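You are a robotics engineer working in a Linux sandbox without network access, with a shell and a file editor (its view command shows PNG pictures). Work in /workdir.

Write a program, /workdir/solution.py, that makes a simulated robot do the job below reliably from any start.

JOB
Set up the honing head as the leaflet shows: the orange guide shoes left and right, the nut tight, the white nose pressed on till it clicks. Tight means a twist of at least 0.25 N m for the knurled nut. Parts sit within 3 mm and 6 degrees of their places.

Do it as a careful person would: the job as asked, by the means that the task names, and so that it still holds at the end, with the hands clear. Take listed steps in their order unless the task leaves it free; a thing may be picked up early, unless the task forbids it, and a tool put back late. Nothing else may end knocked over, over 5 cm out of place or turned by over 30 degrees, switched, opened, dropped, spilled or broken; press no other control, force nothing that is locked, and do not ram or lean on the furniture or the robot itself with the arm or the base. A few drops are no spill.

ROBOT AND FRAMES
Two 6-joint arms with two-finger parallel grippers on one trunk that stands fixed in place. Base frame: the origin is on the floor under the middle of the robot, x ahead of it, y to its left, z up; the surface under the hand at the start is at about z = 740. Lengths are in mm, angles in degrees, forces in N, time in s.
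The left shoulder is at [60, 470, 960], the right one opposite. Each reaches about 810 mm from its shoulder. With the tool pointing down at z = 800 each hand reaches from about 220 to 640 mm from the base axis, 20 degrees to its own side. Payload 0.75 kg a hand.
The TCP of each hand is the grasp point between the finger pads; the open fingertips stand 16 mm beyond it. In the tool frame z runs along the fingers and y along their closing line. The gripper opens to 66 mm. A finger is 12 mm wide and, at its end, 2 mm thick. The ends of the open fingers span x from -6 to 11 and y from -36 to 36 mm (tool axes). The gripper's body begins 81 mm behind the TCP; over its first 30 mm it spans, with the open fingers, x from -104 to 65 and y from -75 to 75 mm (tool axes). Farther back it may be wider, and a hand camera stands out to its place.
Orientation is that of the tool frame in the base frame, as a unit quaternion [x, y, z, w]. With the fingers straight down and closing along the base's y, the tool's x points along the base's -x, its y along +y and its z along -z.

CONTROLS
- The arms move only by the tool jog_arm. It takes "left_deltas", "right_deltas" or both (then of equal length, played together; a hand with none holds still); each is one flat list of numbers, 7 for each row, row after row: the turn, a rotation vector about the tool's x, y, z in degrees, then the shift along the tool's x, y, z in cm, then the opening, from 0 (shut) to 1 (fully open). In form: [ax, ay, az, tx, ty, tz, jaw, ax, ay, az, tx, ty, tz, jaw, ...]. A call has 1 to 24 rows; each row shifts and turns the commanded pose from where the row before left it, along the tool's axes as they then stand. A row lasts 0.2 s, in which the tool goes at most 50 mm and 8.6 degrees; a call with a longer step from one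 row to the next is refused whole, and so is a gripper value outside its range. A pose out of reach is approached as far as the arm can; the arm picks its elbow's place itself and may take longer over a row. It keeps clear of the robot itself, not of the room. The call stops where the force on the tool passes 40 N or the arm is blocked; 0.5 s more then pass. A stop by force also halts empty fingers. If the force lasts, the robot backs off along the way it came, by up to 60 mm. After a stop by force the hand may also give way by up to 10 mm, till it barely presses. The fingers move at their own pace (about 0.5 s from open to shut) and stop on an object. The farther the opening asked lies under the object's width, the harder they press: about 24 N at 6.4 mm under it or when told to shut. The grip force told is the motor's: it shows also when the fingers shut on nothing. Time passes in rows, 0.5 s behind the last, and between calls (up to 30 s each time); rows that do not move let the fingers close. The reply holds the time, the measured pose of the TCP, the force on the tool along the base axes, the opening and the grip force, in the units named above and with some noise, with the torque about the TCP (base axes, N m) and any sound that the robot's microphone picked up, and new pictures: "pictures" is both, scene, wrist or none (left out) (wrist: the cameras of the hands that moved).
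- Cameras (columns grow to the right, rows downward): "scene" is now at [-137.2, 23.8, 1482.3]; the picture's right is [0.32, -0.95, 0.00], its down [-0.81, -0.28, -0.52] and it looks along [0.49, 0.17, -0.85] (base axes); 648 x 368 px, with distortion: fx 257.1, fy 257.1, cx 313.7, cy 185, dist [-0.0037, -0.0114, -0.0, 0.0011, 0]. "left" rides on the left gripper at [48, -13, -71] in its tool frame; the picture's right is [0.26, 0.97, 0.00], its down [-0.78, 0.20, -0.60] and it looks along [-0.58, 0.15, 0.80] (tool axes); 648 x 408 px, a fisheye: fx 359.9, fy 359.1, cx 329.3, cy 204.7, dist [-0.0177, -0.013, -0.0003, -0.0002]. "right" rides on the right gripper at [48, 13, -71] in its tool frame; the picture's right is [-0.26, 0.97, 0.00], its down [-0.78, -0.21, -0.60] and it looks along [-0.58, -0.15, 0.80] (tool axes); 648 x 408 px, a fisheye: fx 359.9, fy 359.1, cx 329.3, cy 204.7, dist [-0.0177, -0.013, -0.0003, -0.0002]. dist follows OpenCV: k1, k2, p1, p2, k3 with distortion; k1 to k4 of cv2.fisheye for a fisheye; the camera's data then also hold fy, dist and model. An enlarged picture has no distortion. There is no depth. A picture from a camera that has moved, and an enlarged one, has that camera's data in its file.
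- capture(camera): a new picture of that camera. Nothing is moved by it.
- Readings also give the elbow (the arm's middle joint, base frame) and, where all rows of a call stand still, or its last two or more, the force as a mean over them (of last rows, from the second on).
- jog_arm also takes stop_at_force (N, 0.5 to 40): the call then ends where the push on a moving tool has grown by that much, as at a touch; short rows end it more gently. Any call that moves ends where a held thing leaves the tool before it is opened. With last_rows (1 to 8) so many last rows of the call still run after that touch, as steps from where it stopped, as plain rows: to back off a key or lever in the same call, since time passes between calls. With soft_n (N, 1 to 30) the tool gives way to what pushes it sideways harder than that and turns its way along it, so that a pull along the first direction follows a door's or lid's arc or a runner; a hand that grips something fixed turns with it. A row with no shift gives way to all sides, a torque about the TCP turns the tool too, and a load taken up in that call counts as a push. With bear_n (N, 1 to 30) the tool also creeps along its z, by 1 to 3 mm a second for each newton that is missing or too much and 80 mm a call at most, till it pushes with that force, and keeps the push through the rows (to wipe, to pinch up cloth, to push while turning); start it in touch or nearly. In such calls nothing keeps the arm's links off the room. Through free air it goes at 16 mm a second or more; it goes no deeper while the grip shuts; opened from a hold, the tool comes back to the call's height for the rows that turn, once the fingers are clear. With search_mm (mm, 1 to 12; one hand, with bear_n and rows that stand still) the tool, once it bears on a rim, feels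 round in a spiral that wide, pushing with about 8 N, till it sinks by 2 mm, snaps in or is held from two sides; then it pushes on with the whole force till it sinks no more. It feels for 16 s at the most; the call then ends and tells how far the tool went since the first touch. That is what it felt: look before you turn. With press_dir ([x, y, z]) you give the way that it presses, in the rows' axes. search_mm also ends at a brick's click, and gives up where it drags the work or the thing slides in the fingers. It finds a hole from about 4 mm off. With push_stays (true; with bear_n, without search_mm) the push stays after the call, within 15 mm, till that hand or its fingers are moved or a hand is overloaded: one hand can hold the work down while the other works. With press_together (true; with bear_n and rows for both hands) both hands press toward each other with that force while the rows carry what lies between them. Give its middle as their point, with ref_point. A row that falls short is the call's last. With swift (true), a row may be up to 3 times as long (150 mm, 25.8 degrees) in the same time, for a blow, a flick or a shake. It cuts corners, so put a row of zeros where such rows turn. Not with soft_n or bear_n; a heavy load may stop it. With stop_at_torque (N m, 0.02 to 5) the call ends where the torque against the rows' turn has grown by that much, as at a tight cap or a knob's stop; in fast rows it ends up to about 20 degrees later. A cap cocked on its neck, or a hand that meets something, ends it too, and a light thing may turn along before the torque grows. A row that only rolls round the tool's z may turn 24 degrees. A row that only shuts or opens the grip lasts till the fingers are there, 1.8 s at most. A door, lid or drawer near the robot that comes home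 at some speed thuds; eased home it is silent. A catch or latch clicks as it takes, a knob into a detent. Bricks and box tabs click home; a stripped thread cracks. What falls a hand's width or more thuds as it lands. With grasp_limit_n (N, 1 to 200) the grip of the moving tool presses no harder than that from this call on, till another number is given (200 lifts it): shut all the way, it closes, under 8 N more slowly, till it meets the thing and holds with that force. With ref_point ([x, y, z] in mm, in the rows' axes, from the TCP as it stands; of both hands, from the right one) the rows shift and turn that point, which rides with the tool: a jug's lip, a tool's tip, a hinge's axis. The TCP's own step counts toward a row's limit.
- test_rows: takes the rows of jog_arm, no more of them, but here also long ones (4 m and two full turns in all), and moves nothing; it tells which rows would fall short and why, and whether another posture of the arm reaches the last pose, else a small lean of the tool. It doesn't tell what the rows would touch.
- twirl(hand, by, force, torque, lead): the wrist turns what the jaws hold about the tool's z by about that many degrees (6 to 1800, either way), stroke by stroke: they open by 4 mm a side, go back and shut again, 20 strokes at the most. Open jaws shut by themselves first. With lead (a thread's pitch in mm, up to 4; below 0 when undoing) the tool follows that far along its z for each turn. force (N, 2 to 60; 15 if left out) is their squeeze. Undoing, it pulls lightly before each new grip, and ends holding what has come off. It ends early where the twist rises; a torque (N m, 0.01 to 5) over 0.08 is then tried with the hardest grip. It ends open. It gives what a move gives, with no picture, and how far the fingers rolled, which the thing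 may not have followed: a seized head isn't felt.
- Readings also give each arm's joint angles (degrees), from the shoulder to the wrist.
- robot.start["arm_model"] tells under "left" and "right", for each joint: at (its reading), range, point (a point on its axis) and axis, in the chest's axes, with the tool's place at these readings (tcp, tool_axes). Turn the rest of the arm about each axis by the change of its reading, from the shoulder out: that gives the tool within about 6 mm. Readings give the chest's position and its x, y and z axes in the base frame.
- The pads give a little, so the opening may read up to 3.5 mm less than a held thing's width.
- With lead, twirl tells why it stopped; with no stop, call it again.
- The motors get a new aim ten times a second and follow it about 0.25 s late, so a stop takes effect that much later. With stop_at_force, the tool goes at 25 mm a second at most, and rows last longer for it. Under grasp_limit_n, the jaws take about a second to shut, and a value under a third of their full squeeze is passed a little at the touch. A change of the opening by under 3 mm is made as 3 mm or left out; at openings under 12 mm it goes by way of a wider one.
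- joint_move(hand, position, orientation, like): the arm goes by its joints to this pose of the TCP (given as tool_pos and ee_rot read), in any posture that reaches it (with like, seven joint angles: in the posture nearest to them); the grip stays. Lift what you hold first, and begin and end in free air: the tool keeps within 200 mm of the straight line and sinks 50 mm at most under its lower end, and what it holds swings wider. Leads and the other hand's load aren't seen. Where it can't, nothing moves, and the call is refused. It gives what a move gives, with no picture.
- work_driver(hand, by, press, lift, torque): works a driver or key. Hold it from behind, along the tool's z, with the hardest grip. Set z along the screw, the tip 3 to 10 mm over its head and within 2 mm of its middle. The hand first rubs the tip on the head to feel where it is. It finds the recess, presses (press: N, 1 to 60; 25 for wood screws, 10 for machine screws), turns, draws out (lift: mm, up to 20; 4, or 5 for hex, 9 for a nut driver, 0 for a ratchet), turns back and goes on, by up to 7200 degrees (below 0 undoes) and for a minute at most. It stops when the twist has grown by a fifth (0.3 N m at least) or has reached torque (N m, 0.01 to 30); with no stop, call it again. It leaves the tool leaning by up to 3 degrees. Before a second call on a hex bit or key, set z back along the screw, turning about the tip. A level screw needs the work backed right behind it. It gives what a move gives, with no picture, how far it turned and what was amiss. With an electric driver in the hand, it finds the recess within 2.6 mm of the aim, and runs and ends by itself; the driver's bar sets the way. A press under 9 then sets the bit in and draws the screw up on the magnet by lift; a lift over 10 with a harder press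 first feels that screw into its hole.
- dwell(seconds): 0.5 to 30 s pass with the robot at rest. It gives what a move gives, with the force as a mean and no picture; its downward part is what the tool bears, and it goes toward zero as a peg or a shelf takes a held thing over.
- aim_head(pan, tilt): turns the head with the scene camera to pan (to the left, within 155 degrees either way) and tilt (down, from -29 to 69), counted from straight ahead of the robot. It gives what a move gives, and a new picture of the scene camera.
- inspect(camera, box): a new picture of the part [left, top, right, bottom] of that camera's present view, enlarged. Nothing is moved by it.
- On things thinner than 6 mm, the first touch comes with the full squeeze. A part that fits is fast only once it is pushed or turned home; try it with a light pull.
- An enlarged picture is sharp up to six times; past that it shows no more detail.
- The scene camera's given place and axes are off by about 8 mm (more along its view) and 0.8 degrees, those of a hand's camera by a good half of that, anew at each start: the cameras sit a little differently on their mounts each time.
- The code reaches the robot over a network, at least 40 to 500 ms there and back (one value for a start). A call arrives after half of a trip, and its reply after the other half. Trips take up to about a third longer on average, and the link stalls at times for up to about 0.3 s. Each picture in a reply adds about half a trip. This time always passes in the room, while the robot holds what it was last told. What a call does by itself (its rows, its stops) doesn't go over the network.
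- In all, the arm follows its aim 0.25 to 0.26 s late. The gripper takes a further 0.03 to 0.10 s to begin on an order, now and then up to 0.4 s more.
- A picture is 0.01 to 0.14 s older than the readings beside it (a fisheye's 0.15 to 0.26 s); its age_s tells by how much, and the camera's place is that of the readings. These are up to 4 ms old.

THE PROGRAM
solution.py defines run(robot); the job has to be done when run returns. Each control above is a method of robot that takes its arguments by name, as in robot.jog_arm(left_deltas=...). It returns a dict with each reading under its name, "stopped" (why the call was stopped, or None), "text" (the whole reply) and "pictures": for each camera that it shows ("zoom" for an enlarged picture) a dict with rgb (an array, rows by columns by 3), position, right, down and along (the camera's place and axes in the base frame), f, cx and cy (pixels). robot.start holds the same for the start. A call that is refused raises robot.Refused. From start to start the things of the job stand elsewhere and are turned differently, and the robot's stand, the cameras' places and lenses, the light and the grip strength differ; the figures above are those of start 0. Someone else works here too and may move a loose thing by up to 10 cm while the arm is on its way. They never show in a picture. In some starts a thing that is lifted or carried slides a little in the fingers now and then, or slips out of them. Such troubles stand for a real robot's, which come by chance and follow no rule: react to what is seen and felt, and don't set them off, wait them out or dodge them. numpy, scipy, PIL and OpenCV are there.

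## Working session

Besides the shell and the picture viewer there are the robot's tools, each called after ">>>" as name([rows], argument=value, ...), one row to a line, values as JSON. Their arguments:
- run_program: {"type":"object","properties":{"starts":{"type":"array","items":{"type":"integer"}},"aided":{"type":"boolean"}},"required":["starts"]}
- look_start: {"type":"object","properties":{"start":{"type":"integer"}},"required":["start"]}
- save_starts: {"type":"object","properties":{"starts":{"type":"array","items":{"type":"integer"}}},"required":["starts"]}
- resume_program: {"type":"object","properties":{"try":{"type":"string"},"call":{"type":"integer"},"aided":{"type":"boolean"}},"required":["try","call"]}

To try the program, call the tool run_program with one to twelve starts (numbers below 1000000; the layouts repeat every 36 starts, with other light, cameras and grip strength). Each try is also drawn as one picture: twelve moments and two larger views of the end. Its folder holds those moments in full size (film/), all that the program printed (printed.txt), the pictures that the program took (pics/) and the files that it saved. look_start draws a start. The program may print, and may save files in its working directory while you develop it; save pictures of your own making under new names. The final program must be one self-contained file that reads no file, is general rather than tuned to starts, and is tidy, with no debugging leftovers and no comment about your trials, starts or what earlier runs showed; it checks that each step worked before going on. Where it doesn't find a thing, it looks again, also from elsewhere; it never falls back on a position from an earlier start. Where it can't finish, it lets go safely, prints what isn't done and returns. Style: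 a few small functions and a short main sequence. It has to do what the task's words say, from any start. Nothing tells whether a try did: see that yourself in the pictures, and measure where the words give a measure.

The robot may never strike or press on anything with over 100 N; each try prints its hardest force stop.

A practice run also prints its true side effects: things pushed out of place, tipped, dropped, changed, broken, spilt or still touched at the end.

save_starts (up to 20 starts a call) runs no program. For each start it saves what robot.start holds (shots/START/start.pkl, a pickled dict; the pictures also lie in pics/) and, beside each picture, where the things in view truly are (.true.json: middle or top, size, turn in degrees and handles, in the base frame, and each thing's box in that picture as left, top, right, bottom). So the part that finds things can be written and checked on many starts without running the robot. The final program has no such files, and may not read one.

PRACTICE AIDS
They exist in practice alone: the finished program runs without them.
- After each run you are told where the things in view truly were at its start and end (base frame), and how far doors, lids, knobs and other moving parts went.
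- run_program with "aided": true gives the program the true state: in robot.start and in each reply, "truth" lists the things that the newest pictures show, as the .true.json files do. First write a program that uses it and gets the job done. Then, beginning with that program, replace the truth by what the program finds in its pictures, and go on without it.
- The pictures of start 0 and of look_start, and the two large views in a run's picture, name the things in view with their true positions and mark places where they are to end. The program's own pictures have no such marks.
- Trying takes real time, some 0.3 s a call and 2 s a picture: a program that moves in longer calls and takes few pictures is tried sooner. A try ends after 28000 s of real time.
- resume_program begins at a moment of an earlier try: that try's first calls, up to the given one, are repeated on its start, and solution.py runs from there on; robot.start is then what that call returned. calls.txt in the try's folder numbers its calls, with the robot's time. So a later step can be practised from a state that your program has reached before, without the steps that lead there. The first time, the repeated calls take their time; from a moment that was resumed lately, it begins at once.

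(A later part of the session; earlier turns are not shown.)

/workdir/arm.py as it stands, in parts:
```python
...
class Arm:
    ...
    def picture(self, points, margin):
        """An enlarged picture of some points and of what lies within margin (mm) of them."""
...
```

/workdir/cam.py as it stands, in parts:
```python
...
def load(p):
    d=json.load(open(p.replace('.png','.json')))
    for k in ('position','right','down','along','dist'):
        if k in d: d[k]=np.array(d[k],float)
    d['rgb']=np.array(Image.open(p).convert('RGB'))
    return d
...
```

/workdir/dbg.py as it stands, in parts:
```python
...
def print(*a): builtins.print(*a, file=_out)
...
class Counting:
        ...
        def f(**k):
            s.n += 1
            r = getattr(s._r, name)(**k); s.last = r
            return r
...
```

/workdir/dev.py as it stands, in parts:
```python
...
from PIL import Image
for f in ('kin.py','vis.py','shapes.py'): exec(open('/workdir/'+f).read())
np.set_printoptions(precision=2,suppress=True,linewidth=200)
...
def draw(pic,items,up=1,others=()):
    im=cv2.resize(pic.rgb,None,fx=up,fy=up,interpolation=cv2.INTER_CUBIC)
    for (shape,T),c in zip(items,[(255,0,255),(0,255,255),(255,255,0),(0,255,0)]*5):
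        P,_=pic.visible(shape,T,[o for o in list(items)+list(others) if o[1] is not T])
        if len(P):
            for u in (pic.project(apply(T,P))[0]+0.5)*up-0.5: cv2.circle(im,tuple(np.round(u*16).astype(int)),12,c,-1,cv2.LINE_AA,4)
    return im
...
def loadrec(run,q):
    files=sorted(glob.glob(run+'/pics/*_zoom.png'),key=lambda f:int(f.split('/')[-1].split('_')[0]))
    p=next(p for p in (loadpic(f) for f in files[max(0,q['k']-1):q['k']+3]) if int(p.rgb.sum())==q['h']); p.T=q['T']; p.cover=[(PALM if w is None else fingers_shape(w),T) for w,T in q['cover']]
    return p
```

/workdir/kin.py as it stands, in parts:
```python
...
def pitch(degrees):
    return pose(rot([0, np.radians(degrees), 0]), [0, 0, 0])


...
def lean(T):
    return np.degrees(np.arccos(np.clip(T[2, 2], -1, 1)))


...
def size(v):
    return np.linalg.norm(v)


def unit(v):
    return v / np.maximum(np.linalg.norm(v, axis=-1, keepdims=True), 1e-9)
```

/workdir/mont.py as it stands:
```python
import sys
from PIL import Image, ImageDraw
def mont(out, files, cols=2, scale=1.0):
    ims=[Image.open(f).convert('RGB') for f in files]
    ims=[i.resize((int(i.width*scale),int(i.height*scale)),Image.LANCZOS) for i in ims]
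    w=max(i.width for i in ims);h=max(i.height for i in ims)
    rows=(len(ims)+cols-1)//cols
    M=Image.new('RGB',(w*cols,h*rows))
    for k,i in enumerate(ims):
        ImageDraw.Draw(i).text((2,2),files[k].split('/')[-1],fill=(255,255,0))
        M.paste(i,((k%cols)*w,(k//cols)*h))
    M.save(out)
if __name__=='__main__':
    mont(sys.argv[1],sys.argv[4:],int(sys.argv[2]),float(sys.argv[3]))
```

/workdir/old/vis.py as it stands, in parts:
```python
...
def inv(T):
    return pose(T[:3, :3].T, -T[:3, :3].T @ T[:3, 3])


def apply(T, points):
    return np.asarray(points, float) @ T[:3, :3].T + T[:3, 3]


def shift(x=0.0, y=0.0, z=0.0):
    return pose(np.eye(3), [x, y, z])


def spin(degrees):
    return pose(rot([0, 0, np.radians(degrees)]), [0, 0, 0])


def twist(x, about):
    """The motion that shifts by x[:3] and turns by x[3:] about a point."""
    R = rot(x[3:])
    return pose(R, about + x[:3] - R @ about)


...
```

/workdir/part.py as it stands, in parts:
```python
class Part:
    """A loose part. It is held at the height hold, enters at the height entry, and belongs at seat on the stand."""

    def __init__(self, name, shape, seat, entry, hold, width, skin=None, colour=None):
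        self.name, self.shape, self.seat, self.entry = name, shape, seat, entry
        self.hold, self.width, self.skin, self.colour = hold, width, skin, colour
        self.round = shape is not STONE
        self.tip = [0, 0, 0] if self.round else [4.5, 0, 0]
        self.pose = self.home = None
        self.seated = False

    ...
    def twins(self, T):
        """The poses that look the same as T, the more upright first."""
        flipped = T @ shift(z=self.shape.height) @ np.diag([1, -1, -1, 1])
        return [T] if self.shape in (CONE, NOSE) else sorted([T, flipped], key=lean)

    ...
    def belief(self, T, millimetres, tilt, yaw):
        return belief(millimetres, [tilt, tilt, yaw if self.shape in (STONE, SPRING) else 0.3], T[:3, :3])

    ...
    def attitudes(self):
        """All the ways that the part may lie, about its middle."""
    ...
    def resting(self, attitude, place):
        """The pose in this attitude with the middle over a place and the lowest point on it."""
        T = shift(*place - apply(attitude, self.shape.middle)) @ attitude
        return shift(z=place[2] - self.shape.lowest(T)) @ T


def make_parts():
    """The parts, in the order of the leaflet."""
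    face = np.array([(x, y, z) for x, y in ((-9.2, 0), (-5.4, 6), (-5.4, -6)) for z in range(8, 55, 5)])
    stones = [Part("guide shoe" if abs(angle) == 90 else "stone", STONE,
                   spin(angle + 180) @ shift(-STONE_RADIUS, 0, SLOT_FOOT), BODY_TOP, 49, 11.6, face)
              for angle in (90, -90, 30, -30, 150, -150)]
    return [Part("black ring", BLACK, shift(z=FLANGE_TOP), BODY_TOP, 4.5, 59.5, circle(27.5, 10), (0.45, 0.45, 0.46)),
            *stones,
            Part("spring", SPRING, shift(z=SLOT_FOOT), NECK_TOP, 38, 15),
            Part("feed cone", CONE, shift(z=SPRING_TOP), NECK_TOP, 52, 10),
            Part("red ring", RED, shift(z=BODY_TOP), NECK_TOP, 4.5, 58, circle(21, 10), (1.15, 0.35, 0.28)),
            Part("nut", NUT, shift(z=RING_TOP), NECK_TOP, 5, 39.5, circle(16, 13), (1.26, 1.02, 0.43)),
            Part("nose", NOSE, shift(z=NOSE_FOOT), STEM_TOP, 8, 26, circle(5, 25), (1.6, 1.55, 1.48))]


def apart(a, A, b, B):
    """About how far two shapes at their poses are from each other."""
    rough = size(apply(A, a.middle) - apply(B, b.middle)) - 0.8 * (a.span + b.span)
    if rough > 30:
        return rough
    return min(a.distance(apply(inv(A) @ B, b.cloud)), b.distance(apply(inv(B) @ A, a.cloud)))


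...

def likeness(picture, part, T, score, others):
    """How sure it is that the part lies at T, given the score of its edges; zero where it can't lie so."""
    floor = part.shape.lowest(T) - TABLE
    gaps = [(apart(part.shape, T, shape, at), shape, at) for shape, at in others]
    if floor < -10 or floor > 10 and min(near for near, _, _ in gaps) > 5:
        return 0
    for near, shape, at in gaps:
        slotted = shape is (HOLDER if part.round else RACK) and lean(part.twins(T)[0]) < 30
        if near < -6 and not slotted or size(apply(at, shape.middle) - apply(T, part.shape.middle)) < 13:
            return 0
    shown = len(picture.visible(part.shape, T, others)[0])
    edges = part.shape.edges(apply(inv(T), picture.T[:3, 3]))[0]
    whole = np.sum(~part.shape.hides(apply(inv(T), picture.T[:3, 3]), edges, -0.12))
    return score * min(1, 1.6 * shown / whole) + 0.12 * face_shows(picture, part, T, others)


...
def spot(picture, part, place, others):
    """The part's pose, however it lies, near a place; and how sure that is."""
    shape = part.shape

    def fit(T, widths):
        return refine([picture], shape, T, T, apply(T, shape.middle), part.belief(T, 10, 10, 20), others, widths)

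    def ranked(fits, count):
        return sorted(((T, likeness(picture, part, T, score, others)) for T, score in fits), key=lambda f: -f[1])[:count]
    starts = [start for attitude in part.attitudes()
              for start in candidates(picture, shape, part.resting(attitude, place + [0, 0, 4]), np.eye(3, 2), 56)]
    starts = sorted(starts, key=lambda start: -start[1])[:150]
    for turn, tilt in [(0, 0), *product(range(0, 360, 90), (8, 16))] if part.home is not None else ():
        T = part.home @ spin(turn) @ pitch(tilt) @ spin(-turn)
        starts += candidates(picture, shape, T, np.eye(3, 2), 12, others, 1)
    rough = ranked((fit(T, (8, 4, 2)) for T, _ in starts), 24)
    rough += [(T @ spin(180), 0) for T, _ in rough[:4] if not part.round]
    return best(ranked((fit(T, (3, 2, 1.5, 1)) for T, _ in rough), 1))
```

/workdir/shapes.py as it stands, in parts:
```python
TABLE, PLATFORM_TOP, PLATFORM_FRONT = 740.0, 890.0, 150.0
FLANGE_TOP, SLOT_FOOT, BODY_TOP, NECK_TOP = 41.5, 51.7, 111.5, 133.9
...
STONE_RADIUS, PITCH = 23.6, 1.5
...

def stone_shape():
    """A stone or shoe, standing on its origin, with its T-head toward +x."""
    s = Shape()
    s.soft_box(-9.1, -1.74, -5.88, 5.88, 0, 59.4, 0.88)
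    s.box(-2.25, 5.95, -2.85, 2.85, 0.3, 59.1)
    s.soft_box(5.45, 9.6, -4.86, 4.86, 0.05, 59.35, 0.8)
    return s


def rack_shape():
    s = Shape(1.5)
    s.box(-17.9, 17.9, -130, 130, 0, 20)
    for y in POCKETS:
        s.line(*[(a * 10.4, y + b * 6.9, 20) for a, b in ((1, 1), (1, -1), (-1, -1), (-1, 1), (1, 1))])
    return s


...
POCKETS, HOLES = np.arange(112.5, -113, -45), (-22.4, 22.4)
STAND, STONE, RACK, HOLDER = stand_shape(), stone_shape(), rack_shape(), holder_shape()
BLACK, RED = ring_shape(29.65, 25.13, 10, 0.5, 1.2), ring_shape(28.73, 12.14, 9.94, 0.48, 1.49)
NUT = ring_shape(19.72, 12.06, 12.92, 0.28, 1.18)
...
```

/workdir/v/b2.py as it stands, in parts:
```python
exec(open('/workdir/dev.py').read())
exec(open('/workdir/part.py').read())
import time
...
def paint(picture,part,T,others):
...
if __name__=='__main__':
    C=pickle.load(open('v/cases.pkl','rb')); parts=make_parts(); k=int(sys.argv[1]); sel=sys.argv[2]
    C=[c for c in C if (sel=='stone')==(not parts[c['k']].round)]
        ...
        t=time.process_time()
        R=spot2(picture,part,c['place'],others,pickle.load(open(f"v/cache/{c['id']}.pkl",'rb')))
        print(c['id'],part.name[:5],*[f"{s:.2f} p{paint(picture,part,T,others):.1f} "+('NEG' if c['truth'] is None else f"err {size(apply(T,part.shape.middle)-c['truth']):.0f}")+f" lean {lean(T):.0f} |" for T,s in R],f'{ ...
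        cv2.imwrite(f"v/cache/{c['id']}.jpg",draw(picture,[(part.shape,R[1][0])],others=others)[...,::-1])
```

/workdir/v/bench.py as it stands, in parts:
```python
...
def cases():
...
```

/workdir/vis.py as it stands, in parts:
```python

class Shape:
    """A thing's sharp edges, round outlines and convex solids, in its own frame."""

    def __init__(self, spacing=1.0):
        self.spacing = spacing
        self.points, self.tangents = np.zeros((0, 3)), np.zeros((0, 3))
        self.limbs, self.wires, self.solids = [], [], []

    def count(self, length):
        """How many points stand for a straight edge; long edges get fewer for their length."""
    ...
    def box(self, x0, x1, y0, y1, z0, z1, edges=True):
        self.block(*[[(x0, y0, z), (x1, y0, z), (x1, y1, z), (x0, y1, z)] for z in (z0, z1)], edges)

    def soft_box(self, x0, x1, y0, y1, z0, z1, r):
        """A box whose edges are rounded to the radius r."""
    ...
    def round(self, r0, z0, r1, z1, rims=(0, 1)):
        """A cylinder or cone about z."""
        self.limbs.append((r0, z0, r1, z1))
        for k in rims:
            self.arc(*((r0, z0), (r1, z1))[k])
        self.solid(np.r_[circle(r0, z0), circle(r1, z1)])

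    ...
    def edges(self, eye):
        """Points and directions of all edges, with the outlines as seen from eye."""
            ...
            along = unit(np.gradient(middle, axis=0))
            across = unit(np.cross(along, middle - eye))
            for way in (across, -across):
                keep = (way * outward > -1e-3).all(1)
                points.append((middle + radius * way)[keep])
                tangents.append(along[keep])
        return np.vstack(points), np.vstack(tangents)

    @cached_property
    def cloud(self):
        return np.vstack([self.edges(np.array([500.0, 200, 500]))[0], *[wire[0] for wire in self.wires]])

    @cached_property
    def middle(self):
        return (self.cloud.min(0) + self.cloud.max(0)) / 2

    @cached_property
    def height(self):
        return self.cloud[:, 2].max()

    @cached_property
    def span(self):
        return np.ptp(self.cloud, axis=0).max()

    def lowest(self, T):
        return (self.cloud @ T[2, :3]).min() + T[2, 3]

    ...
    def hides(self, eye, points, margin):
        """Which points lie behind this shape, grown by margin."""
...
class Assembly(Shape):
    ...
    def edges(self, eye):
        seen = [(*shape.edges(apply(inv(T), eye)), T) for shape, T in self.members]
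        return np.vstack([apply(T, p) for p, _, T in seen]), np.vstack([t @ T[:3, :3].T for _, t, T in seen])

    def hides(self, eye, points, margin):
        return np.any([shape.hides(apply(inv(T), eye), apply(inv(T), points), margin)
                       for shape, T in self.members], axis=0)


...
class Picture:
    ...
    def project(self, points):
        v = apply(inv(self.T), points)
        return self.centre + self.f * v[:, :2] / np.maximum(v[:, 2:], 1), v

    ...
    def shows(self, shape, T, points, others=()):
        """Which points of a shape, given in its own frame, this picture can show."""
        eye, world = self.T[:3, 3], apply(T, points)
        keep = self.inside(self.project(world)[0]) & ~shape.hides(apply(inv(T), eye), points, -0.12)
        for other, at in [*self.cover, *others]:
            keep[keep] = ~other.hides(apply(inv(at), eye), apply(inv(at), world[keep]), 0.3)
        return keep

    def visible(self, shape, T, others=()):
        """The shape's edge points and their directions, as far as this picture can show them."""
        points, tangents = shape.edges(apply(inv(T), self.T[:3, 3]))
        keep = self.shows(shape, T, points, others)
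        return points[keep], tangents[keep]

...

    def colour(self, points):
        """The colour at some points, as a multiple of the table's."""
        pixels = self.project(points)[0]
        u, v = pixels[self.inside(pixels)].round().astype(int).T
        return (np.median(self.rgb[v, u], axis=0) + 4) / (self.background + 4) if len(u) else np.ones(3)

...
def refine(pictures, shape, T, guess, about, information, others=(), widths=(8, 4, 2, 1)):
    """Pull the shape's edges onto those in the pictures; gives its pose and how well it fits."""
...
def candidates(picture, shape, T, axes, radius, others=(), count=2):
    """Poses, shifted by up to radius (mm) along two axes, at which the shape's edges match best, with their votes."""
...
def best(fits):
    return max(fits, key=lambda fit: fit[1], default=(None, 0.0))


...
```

View /workdir/v/m.png

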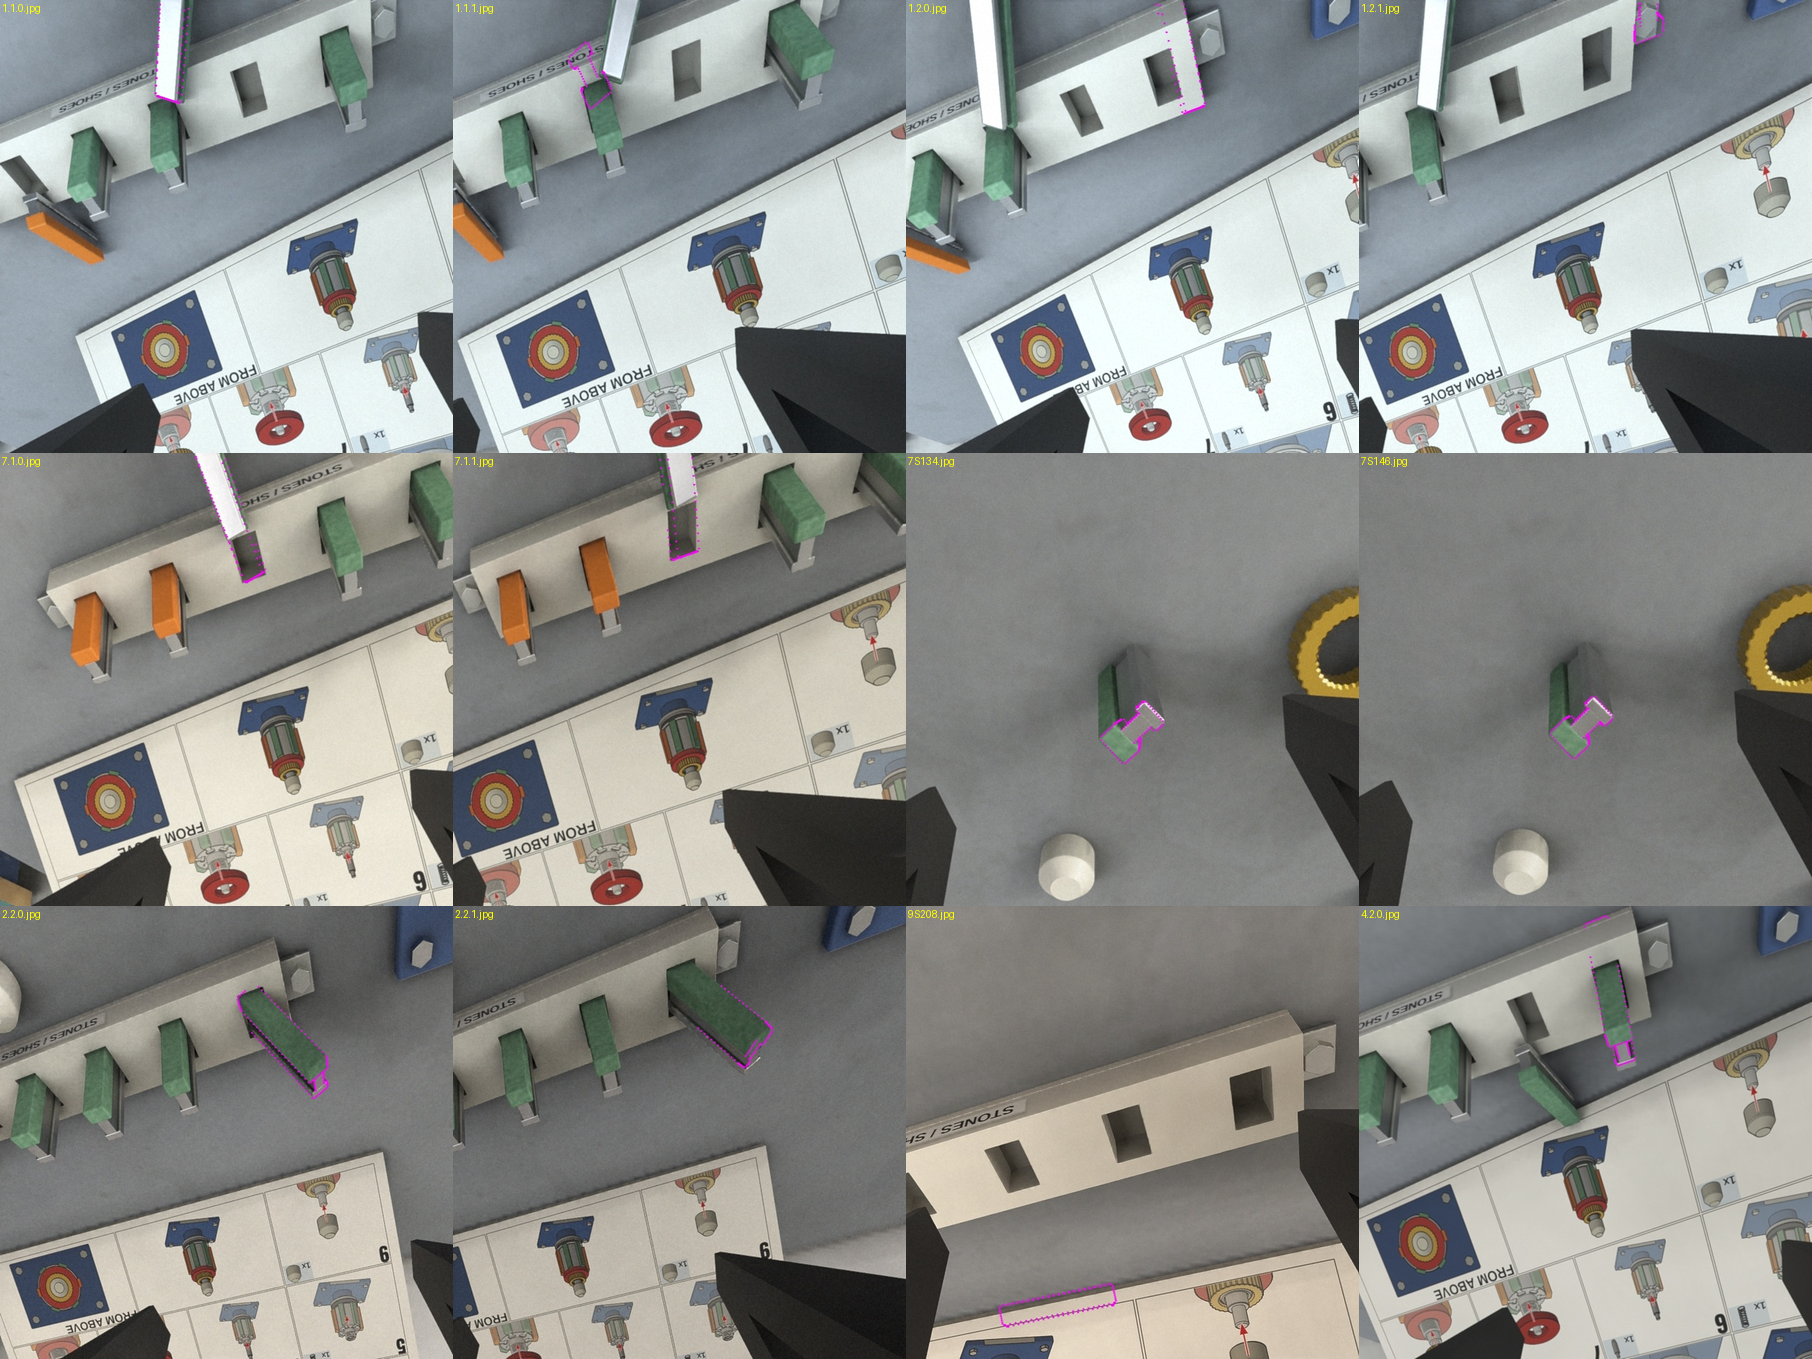

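```bash
cd /workdir && python3 - <<'EOF'
import re
s=open('part.py').read()
old=s[s.index('def likeness('):]
new='''def paint(picture, part, T, others=()):
    """From -1 to 1: how well the picture shows a stone's colour on its block, and only there."""
    def hits(xs, ys, cover):
        points = np.array(list(product(xs, ys, np.linspace(2, 57, 7))))
        points = points[picture.shows(Shape(), T, points, [*others, (cover, T)])]
        u, v = picture.project(apply(T, points))[0].round().astype(int).T
        return np.linalg.norm(picture.hue[v, u] - part.hue, axis=1) < 0.55 * size(part.hue)
    if part.round:
        return 0
    block, carrier = hits((-7.5, -3.3), (-4.3, 4.3), CARRIER), hits((1, 7.5), (0,), BLOCK)
    return (2 * block.sum() - len(block) - carrier.sum()) / (len(block) + 4)


def likeness(picture, part, T, score, others):
    """How sure it is that the part lies at T, given the score of its edges; zero where it can't lie so."""
    floor = part.shape.lowest(T) - TABLE
    gaps = [(apart(part.shape, T, shape, at), shape, at) for shape, at in others]
    alone = min(near for near, _, _ in gaps) > 6
    if floor < -10 or floor > 10 and alone:
        return 0
    for near, shape, at in gaps:
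        slotted = shape is (HOLDER if part.round else RACK) and lean(part.twins(T)[0]) < 35
        if near < -6 and not slotted or size(apply(at, shape.middle) - apply(T, part.shape.middle)) < 13:
            return 0
    shown = len(picture.visible(part.shape, T, others)[0]) / part.shape.usual
    askew = alone and 14 < lean(T) % 90 < 76
    return score * min(1, 1.5 * shown) + 0.2 * paint(picture, part, T, others) - 0.12 * askew


def spot(picture, part, place, others):
    """The part's pose, however it lies, near a place; and how sure that is."""
    shape, dice = part.shape, np.random.default_rng(0)

    def fit(poses, widths):
        fits = [refine([picture], shape, T, T, apply(T, shape.middle), part.belief(T, 6, 10, 20), others, widths)
                for T in poses]
        return sorted(((T, likeness(picture, part, T, score, others)) for T, score in fits), key=lambda f: -f[1])

    def shaken(T):
        middle = apply(T, shape.middle)
        shake = np.r_[dice.normal(0, 6) * unit(middle - picture.T[:3, 3]), dice.normal(0, 0.12, 3)]
        return twist(shake, middle) @ T @ spin(dice.choice([0, 0, 0, 30, -30, 180]))
    starts = [start for attitude in part.attitudes()
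              for start in candidates(picture, shape, part.resting(attitude, place + [0, 0, 4]), np.eye(3, 2), 56)]
    starts = sorted(starts, key=lambda start: -start[1] - 0.15 * paint(picture, part, start[0]))[:120]
    for turn, tilt in [(0, 0), *product(range(0, 360, 90), (8, 16, 28))] if part.home is not None else ():
        T = part.home @ spin(turn) @ pitch(tilt) @ spin(-turn)
        starts += candidates(picture, shape, T, np.eye(3, 2), 12, others, 1)
    fits = fit([T for T, _ in fit([T for T, _ in starts], (8, 4, 2))[:20]], (3, 2, 1.5, 1))[:3]
    for _ in range(3):
        fits += fit([shaken(T) for T, _ in fits for _ in range(12)], (6, 3, 2, 1.5, 1))
        fits = sorted(fits, key=lambda f: -f[1])[:3]
    return best(fits)
'''
s=s.replace(old,new)
s=s.replace('''    def __init__(self, name, shape, seat, entry, hold, width, skin=None, colour=None):
        self.name, self.shape, self.seat, self.entry = name, shape, seat, entry
        self.hold, self.width, self.skin, self.colour = hold, width, skin, colour
''','''    def __init__(self, name, shape, seat, entry, hold, width, skin=None, colour=None, hue=None):
        self.name, self.shape, self.seat, self.entry = name, shape, seat, entry
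        self.hold, self.width, self.skin, self.colour, self.hue = hold, width, skin, colour, hue
''')
s=s.replace('''    face = np.array([(x, y, z) for x, y in ((-9.2, 0), (-5.4, 6), (-5.4, -6)) for z in range(8, 55, 5)])
    stones = [Part("guide shoe" if abs(angle) == 90 else "stone", STONE,
                   spin(angle + 180) @ shift(-STONE_RADIUS, 0, SLOT_FOOT), BODY_TOP, 49, 11.6, face)
              for angle in (90, -90, 30, -30, 150, -150)]
''','''    kinds = (("guide shoe", (0.58, 0.8), (90, -90)), ("stone", (-0.26, 0.23), (30, -30, 150, -150)))
    stones = [Part(name, STONE, spin(angle + 180) @ shift(-STONE_RADIUS, 0, SLOT_FOOT), BODY_TOP, 49, 11.6, hue=hue)
              for name, hue, angles in kinds for angle in angles]
''')
open('part.py','w').write(s)

s=open('shapes.py').read()
old=s[s.index('def stone_shape'):s.index('def rack_shape')]
new='''def stone_shape(block=True, carrier=True):
    """A stone or shoe, standing on its origin: a coloured block on a steel carrier whose T-head is toward +x."""
    s = Shape()
    if block:
        s.soft_box(-9.1, -1.74, -5.88, 5.88, 0, 59.4, 0.88)
    if carrier:
        s.box(-2.25, 5.95, -2.85, 2.85, 0.3, 59.1)
        s.soft_box(5.45, 9.6, -4.86, 4.86, 0.05, 59.35, 0.8)
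    return s


'''
s=s.replace(old,new)
s=s.replace('''BLACK, RED = ring_shape''','''BLOCK, CARRIER = stone_shape(carrier=False), stone_shape(block=False)
BLACK, RED = ring_shape''')
open('shapes.py','w').write(s)

s=open('vis.py').read()
s=s.replace('''    @cached_property
    def middle(self):''','''    @cached_property
    def usual(self):
        """How many edge points show from a usual side."""
        eye = np.array([120.0, 100, 130])
        return np.sum(~self.hides(eye, self.edges(eye)[0], -0.12))

    @cached_property
    def middle(self):''')
s=s.replace('''    def colour(self, points):''','''    @cached_property
    def hue(self):
        """Red over green and green over blue, as logarithms."""
        return -np.diff(np.log(cv2.GaussianBlur(self.rgb, (0, 0), 1) + 4.0))

    def colour(self, points):''')
open('vis.py','w').write(s)
EOF
cat > v/b3.py <<'EOF'
exec(open('/workdir/dev.py').read())
src=open('/workdir/part.py').read()
a=src.index('    starts = [start for attitude'); b=src.index('    starts = sorted(starts')
exec(src[:a]+'    starts = STARTS\n'+src[b:])
import time
cv2.setNumThreads(1)
C=pickle.load(open('v/cases.pkl','rb')); parts=make_parts(); k=int(sys.argv[1]); sel=sys.argv[2]
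C=[c for c in C if (sel=='stone')==(not parts[c['k']].round)] if sel in('stone','round') else [c for c in C if c['id'] in sel.split(',')]
if k==0: print([(p.name,p.shape.usual) for p in parts[:1]+parts[6:]])
for c in C[k::2]:
    part=parts[c['k']]; part.home=c['home']; picture=loadrec(c['run'],c['q']); others=[(globals()[a],T) for a,T in c['others']]
    t=time.process_time(); STARTS=pickle.load(open(f"v/cache/{c['id']}.pkl",'rb'))
    T,s=spot(picture,part,c['place'],others)
    print(c['id'],part.name[:5],f"{s:.2f} p{paint(picture,part,T,others):.1f} n{len(picture.visible(part.shape,T,others)[0])} "+('NEG' if c['truth'] is None else f"err {size(apply(T,part.shape.middle)-c['truth']):.0f}")+f" lean {lean(T):.0f}",f'{time.process_time()-t:.0f}s',flush=True)
    cv2.imwrite(f"v/cache/{c['id']}.jpg",draw(picture,[(part.shape,T)],others=others)[...,::-1])
EOF
export OMP_NUM_THREADS=1 OPENBLAS_NUM_THREADS=1; S=7S134,7S141,7S146,7S137,9S208,9S222,7S143,9S157,9S38,5S195,5S203,9S206,9S213,9S36,0S113,0S121,2.2.0,2.2.1,1.1.0,7.1.0,4.2.0,0S82; (python3 v/b3.py 0 $S > v/o0.txt & python3 v/b3.py 1 $S > v/o1.txt; wait); sort v/o0.txt v/o1.txt
```

```text
0S113 stone 0.88 p0.9 n112 err 8 lean 70 11s
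0S121 stone 0.89 p0.9 n111 err 8 lean 70 11s
0S82 stone 1.08 p0.8 n107 err 1 lean 2 11s
1.1.0 stone 0.93 p0.0 n104 err 9 lean 66 10s
2.2.0 stone 0.99 p0.9 n128 err 11 lean 29 10s
2.2.1 stone 0.83 p0.9 n106 err 12 lean 28 9s
4.2.0 stone 0.97 p0.7 n100 err 6 lean 14 10s
5S195 guide 0.93 p0.1 n140 err 2 lean 86 12s
5S203 guide 1.01 p0.8 n142 err 3 lean 89 12s
7.1.0 stone 0.76 p0.0 n98 err 15 lean 62 10s
7S134 stone 0.81 p0.9 n158 err 18 lean 21 12s
7S137 stone 0.91 p0.8 n144 err 0 lean 0 12s
7S141 stone 0.82 p0.8 n146 err 1 lean 0 12s
7S143 stone 0.52 p0.0 n123 NEG lean 77 11s
7S146 stone 0.80 p0.9 n151 err 16 lean 21 12s
9S157 stone 0.52 p0.0 n59 NEG lean 67 7s
9S206 stone 0.83 p0.8 n147 err 6 lean 0 12s
9S208 stone 0.79 p0.0 n134 NEG lean 80 11s
9S213 stone 0.81 p0.8 n147 err 6 lean 0 11s
9S222 stone 0.76 p0.0 n170 NEG lean 84 11s
9S36 guide 0.83 p0.8 n147 err 1 lean 1 12s
9S38 guide 0.51 p-0.2 n98 NEG lean 75 10s
[('black ring', np.int64(977)), ('stone', np.int64(149)), ('spring', np.int64(500)), ('feed cone', np.int64(232)), ('red ring', np.int64(720)), ('nut', np.int64(578)), ('nose', np.int64(189))]
```

```bash
cd /workdir && export OMP_NUM_THREADS=1 OPENBLAS_NUM_THREADS=1; (python3 v/b3.py 0 round > v/o0.txt & python3 v/b3.py 1 round > v/o1.txt; wait); sort -k2,2 v/o0.txt v/o1.txt
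```

```text
1.5.0 feed  0.77 p0.0 n189 NEG lean 25 6s
1.5.1 feed  0.74 p0.0 n201 NEG lean 19 6s
1.6.0 nose 0.89 p0.0 n188 err 12 lean 88 7s
1.6.1 nose 0.84 p0.0 n188 err 11 lean 89 7s
1.7.0 nut 0.80 p0.0 n539 err 11 lean 1 13s
1.7.1 nut 0.80 p0.0 n545 err 11 lean 0 13s
[('black ring', np.int64(977)), ('stone', np.int64(149)), ('spring', np.int64(500)), ('feed cone', np.int64(232)), ('red ring', np.int64(720)), ('nut', np.int64(578)), ('nose', np.int64(189))]
1.4.0 sprin 0.71 p0.0 n360 err 17 lean 26 10s
1.4.1 sprin 0.59 p0.0 n423 err 43 lean 24 10s
2.5.0 sprin 0.72 p0.0 n490 err 10 lean 91 10s
2.5.1 sprin 0.70 p0.0 n497 err 10 lean 91 10sTraceback (most recent call last):
  File "/workdir/v/b3.py", line 14, in <module>
    print(c['id'],part.name[:5],f"{s:.2f} p{paint(picture,part,T,others):.1f} n{len(picture.visible(part.shape,T,others)[0])} "+('NEG' if c['truth'] is None else f"err {size(apply(T,part.shape.middle)-c['truth']):.0f}")+f" lean {lean(T):.0f}",f'{time.process_time()-t:.0f}s',flush=True)
                                                                                    ~~~~~~~~~~~~~~~^^^^^^^^^^^^^^^^^^^^^
  File "<string>", line 188, in visible
  File "<string>", line 31, in inv
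TypeError: 'NoneType' object is not subscriptable
Traceback (most recent call last):
  File "/workdir/v/b3.py", line 14, in <module>
    print(c['id'],part.name[:5],f"{s:.2f} p{paint(picture,part,T,others):.1f} n{len(picture.visible(part.shape,T,others)[0])} "+('NEG' if c['truth'] is None else f"err {size(apply(T,part.shape.middle)-c['truth']):.0f}")+f" lean {lean(T):.0f}",f'{time.process_time()-t:.0f}s',flush=True)
                                                                                    ~~~~~~~~~~~~~~~^^^^^^^^^^^^^^^^^^^^^
  File "<string>", line 188, in visible
  File "<string>", line 31, in inv
TypeError: 'NoneType' object is not subscriptable
```

```bash
cd /workdir && python3 - <<'EOF'
s=open('vis.py').read()
old=s[s.index('    @cached_property\n    def usual'):s.index('    @cached_property\n    def middle')]
new='''    @cached_property
    def usual(self):
        """How much of the edges shows from a usual side."""
        eye = np.array([120.0, 100, 130])
        points, tangents = self.edges(eye)
        keep = ~self.hides(eye, points, -0.12)
        return extent(eye, points[keep], tangents[keep])

'''
s=s.replace(old,new)
s=s.replace('''class Shape:
''','''def extent(eye, points, tangents):
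    """The number of edge points, each counted by how squarely its edge is seen."""
    return np.linalg.norm(np.cross(unit(points - eye), tangents), axis=1).sum()


class Shape:
''',1)
open('vis.py','w').write(s)
s=open('part.py').read()
s=s.replace('''len(picture.visible(part.shape, T, others)[0]) / part.shape.usual''','''extent(apply(inv(T), picture.T[:3, 3]), *picture.visible(part.shape, T, others)) / part.shape.usual''')
s=s.replace("0.2 * paint(picture, part, T, others) - 0.12","0.3 * paint(picture, part, T, others) - 0.12")
open('part.py','w').write(s)
s=open('v/b3.py').read()
s=s.replace("    print(c['id'],part","    if T is None: print(c['id'],part.name[:5],'None'); continue\n    print(c['id'],part")
open('v/b3.py','w').write(s)
EOF
export OMP_NUM_THREADS=1 OPENBLAS_NUM_THREADS=1; S=7S134,7S141,7S146,7S137,9S208,9S222,7S143,9S157,9S38,5S195,5S203,9S206,9S213,9S36,0S113,0S121,2.2.0,2.2.1,1.1.0,7.1.0,4.2.0,0S82; (python3 v/b3.py 0 $S > v/o0.txt & python3 v/b3.py 1 $S > v/o1.txt; wait); sort v/o0.txt v/o1.txt;  (python3 v/b3.py 0 round > v/o0.txt & python3 v/b3.py 1 round > v/o1.txt; wait); sort -k2,2 v/o0.txt v/o1.txt
```

```text
0S113 stone 0.97 p0.9 n112 err 8 lean 70 10s
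0S121 stone 0.98 p0.9 n111 err 8 lean 70 10s
0S82 stone 1.07 p0.8 n107 err 1 lean 2 10s
1.1.0 stone 0.93 p0.0 n99 err 9 lean 66 10s
2.2.0 stone 1.08 p0.9 n128 err 11 lean 29 10s
2.2.1 stone 0.91 p0.9 n106 err 12 lean 28 9s
4.2.0 stone 1.02 p0.7 n108 err 6 lean 14 10s
5S195 guide 0.94 p0.1 n140 err 2 lean 86 11s
5S203 guide 1.09 p0.8 n142 err 3 lean 89 11s
7.1.0 stone 0.77 p0.0 n115 err 15 lean 63 9s
7S134 stone 0.90 p0.9 n158 err 18 lean 21 11s
7S137 stone 0.99 p0.8 n144 err 0 lean 0 11s
7S141 stone 0.90 p0.8 n146 err 1 lean 0 12s
7S143 stone 0.58 p0.0 n74 NEG lean 92 11s
7S146 stone 0.89 p0.9 n123 err 16 lean 21 12s
9S157 stone 0.32 p0.0 n56 NEG lean 77 7s
9S206 stone 0.91 p0.8 n147 err 6 lean 0 11s
9S208 stone 0.79 p0.0 n134 NEG lean 80 11s
9S213 stone 0.90 p0.8 n147 err 6 lean 0 11s
9S222 stone 0.76 p0.0 n170 NEG lean 84 11s
9S36 guide 0.92 p0.8 n147 err 1 lean 1 12s
9S38 guide 0.61 p0.0 n93 NEG lean 65 10s
[('black ring', np.float64(812.3312437288553)), ('stone', np.float64(120.44063803593104)), ('spring', np.float64(398.88980790209064)), ('feed cone', np.float64(177.34923441179095)), ('red ring', np.float64(597.7253147302558)), ('nut', np.float64(477.0528181811446)), ('nose', np.float64(147.32283054025282))]
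7S12 black 0.85 p0.0 n882 err 1 lean 0 23s
7S33 black 0.45 p0.0 n630 NEG lean 74 21s
7S34 black 0.14 p0.0 n477 NEG lean 99 20s
7S35 black 0.39 p0.0 n689 NEG lean 70 17s
7S36 black 0.84 p0.0 n669 err 0 lean 9 22s
1.5.0 feed  0.77 p0.0 n189 NEG lean 25 6s
1.5.1 feed  0.74 p0.0 n201 NEG lean 19 6s
2.6.0 feed  None
2.6.1 feed  None
4.6.0 feed  0.78 p0.0 n181 err 9 lean 0 6s
4.6.1 feed  0.80 p0.0 n161 err 43 lean 25 5s
7.6.0 feed  0.74 p0.0 n181 err 17 lean 1 6s
7.6.1 feed  0.78 p0.0 n181 err 17 lean 1 6s
1.6.0 nose 0.89 p0.0 n188 err 12 lean 88 6s
1.6.1 nose 0.84 p0.0 n188 err 11 lean 89 6s
2.7.0 nose 0.75 p0.0 n189 err 12 lean 126 6s
2.7.1 nose 0.76 p0.0 n183 err 12 lean 126 7s
4.7.0 nose 0.93 p0.0 n150 err 6 lean 180 6s
4.7.1 nose 0.92 p0.0 n150 err 6 lean 179 6s
7.7.0 nose 0.83 p0.0 n193 err 14 lean 90 6s
7.7.1 nose 0.83 p0.0 n193 err 13 lean 91 6s
1.7.0 nut 0.80 p0.0 n539 err 11 lean 1 13s
1.7.1 nut 0.80 p0.0 n545 err 11 lean 0 13s
2.8.0 nut 0.81 p0.0 n543 err 11 lean 0 13s
2.8.1 nut 0.82 p0.0 n548 err 11 lean 0 13s
4.8.0 nut 0.81 p0.0 n542 err 3 lean 1 12s
4.8.1 nut 0.86 p0.0 n548 err 2 lean 1 12s
7.8.0 nut 0.82 p0.0 n539 err 13 lean 1 12s
7.8.1 nut 0.87 p0.0 n548 err 14 lean 1 12s
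[('black ring', np.float64(812.3312437288553)), ('stone', np.float64(120.44063803593104)), ('spring', np.float64(398.88980790209064)), ('feed cone', np.float64(177.34923441179095)), ('red ring', np.float64(597.7253147302558)), ('nut', np.float64(477.0528181811446)), ('nose', np.float64(147.32283054025282))]
1.4.0 sprin 0.71 p0.0 n290 err 11 lean 27 8s
1.4.1 sprin 0.75 p0.0 n278 err 6 lean 33 8s
2.5.0 sprin 0.72 p0.0 n490 err 10 lean 91 11s
2.5.1 sprin 0.70 p0.0 n497 err 10 lean 91 11s
4.5.0 sprin 0.81 p0.0 n290 err 7 lean 29 8s
4.5.1 sprin 0.79 p0.0 n394 err 16 lean 29 9s
7.5.0 sprin None
7.5.1 sprin None
```

```bash
cd /workdir && python3 mont.py v/m.png 4 0.7 v/cache/{7S134,7S146,4.6.0,4.6.1,1.5.0,1.4.0,1.4.1,4.5.0,4.5.1,2.7.0,7.6.0,2.5.0}.jpg
```

```text
(no output)
```

View /workdir/v/m.png

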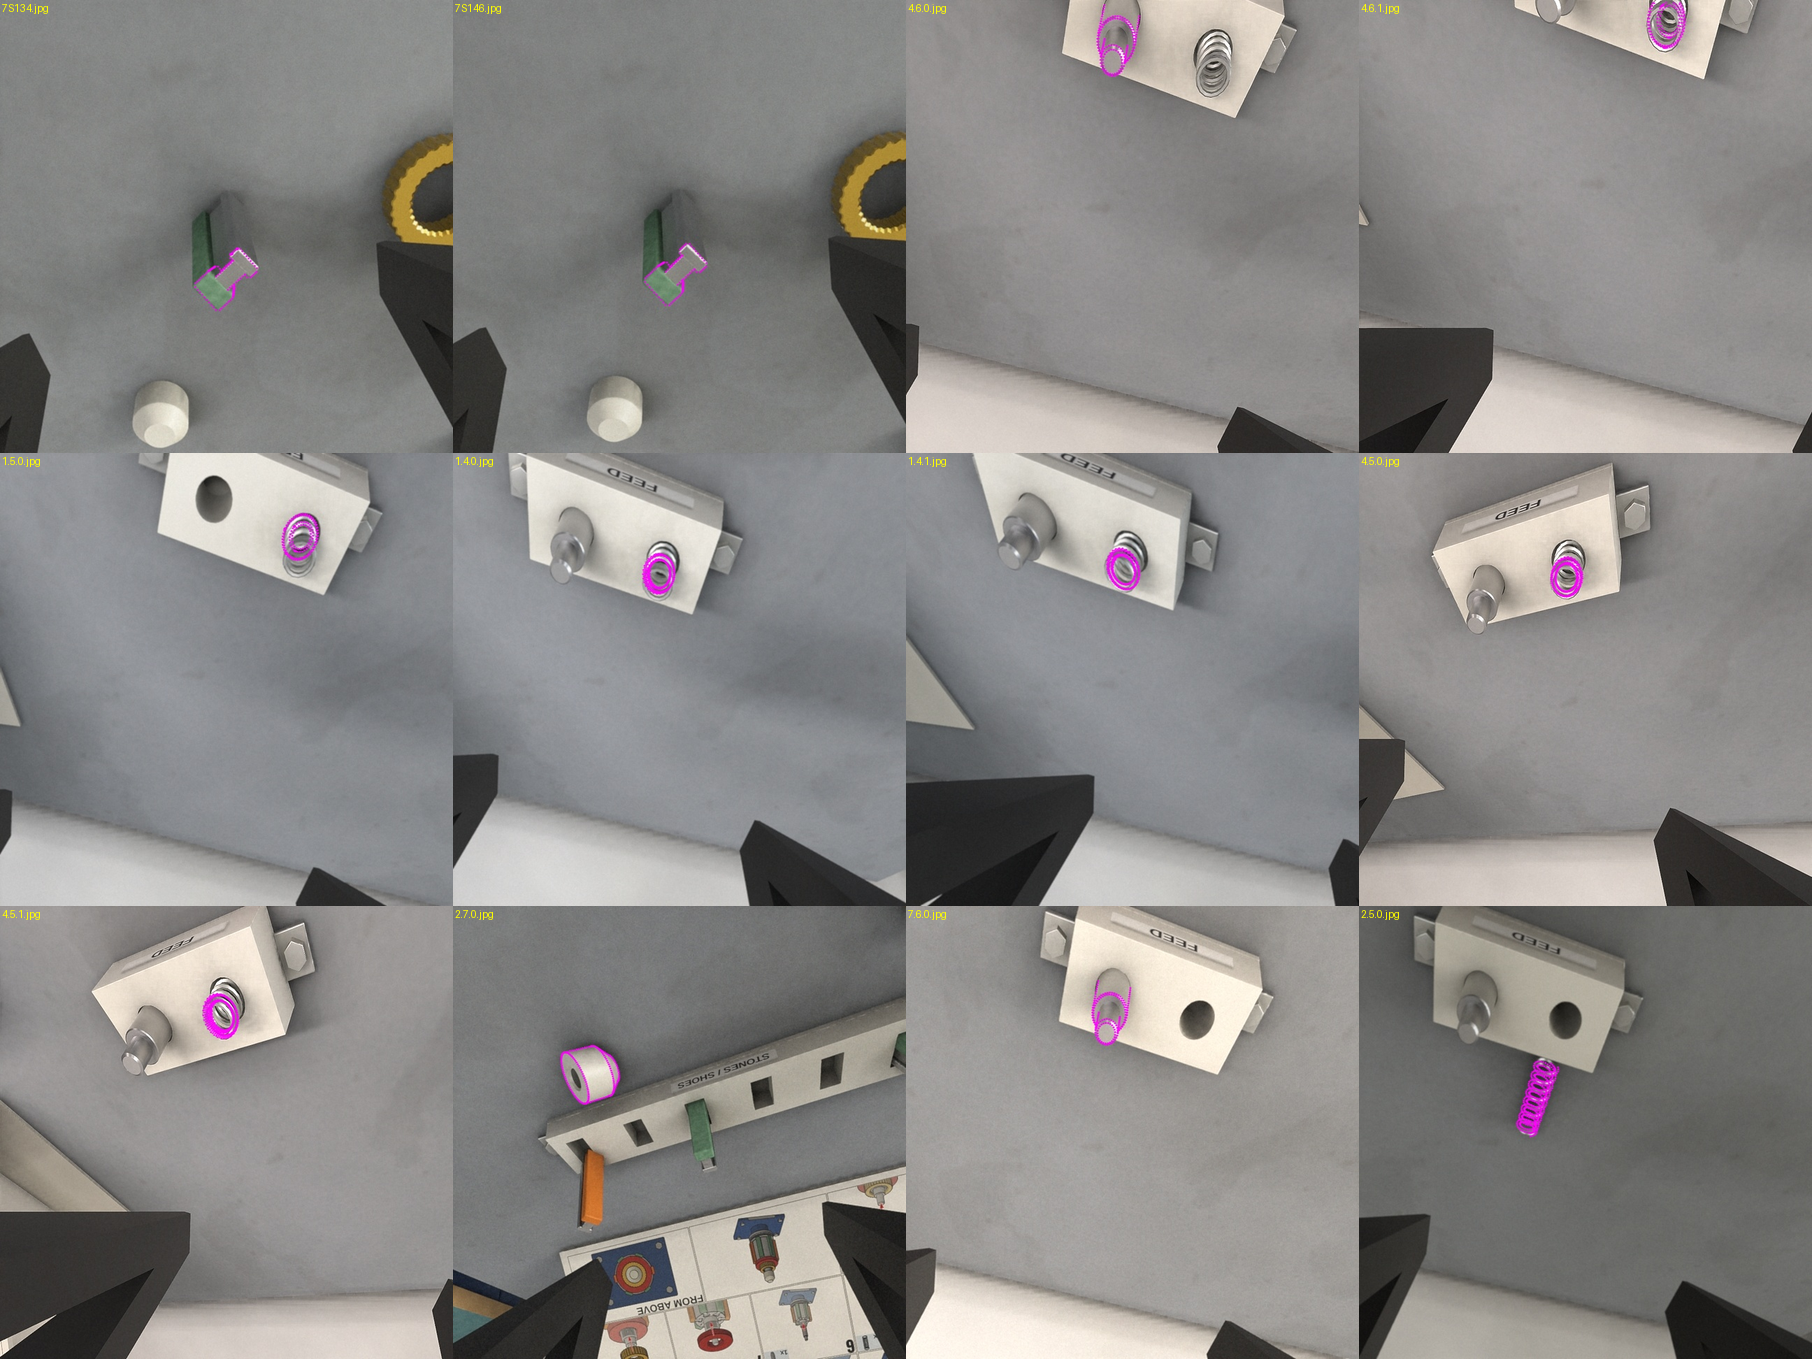

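```bash
cd /workdir && python3 - <<'EOF'
s=open('vis.py').read()
old=s[s.index('    @cached_property\n    def usual'):s.index('    @cached_property\n    def middle')]
new='''    @cached_property
    def usual(self):
        """How many edge points show from a usual side."""
        eye = np.array([120.0, 100, 130])
        return np.sum(~self.hides(eye, self.edges(eye)[0], -0.12))

'''
s=s.replace(old,new)
s=s.replace(s[s.index('def extent('):s.index('class Shape:')],'')
open('vis.py','w').write(s)
s=open('part.py').read()
old=s[s.index('    shown = extent'):s.index('def spot(')]
new='''    shown = min(1, 1.6 * len(picture.visible(part.shape, T, others)[0]) / part.shape.usual)
    askew = alone and 14 < lean(T) % 90 < 76
    sight = unit(apply(T, part.shape.middle) - picture.T[:3, 3])
    endwise = part.shape.height > 40 and np.interp(size(np.cross(sight, T[:3, 2])), [0.12, 0.3], [1, 0])
    return score * shown + 0.3 * paint(picture, part, T, others) - 0.12 * askew - 0.3 * endwise


'''
s=s.replace(old,new)
open('part.py','w').write(s)
s=open('v/b3.py').read()
s=s.replace("part.home=c['home'];","part.home=c['home'] if c['k'] not in (7,8) else dict(c['others'])['HOLDER']@shift(y=HOLES[8-c['k']],z=4)@spin(89);")
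open('v/b3.py','w').write(s)
EOF
export OMP_NUM_THREADS=1 OPENBLAS_NUM_THREADS=1; S=7S134,7S141,7S146,7S137,9S206,9S213,9S36,9S39,9S203,0S82,1.4.0,1.4.1,4.5.0,4.5.1,4.6.0,4.6.1,7.6.0,1.5.0,2.2.0,4.2.0; (python3 v/b3.py 0 $S > v/o0.txt & python3 v/b3.py 1 $S > v/o1.txt; wait); sort -k2,2 v/o0.txt v/o1.txt
```

```text
1.5.0 feed  0.69 p0.0 n168 NEG lean 9 7s
4.6.0 feed  0.78 p0.0 n181 err 9 lean 0 7s
4.6.1 feed  0.75 p0.0 n145 err 43 lean 6 5s
7.6.0 feed  0.74 p0.0 n181 err 17 lean 1 7s
9S36 guide 0.92 p0.8 n147 err 1 lean 1 11s
9S39 guide 1.04 p0.8 n150 err 2 lean 0 12s
[('black ring', np.int64(977)), ('stone', np.int64(149)), ('spring', np.int64(500)), ('feed cone', np.int64(232)), ('red ring', np.int64(720)), ('nut', np.int64(578)), ('nose', np.int64(189))]
1.4.0 sprin 0.71 p0.0 n324 err 15 lean 7 10s
1.4.1 sprin 0.69 p0.0 n316 err 14 lean 9 10s
4.5.0 sprin 0.74 p0.0 n312 err 12 lean 7 9s
4.5.1 sprin 0.71 p0.0 n334 err 13 lean 12 10s
0S82 stone 1.16 p0.8 n107 err 1 lean 2 11s
2.2.0 stone 1.07 p0.9 n128 err 11 lean 29 11s
4.2.0 stone 1.03 p0.7 n100 err 6 lean 14 11s
7S134 stone 0.91 p0.8 n146 err 4 lean 0 11s
7S137 stone 0.99 p0.8 n144 err 1 lean 0 11s
7S141 stone 0.90 p0.8 n146 err 1 lean 0 11s
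7S146 stone 0.91 p0.8 n146 err 1 lean 0 11s
9S203 stone 1.04 p0.9 n144 err 5 lean 1 12s
9S206 stone 0.91 p0.8 n147 err 6 lean 0 11s
9S213 stone 0.90 p0.8 n147 err 6 lean 0 11s
```

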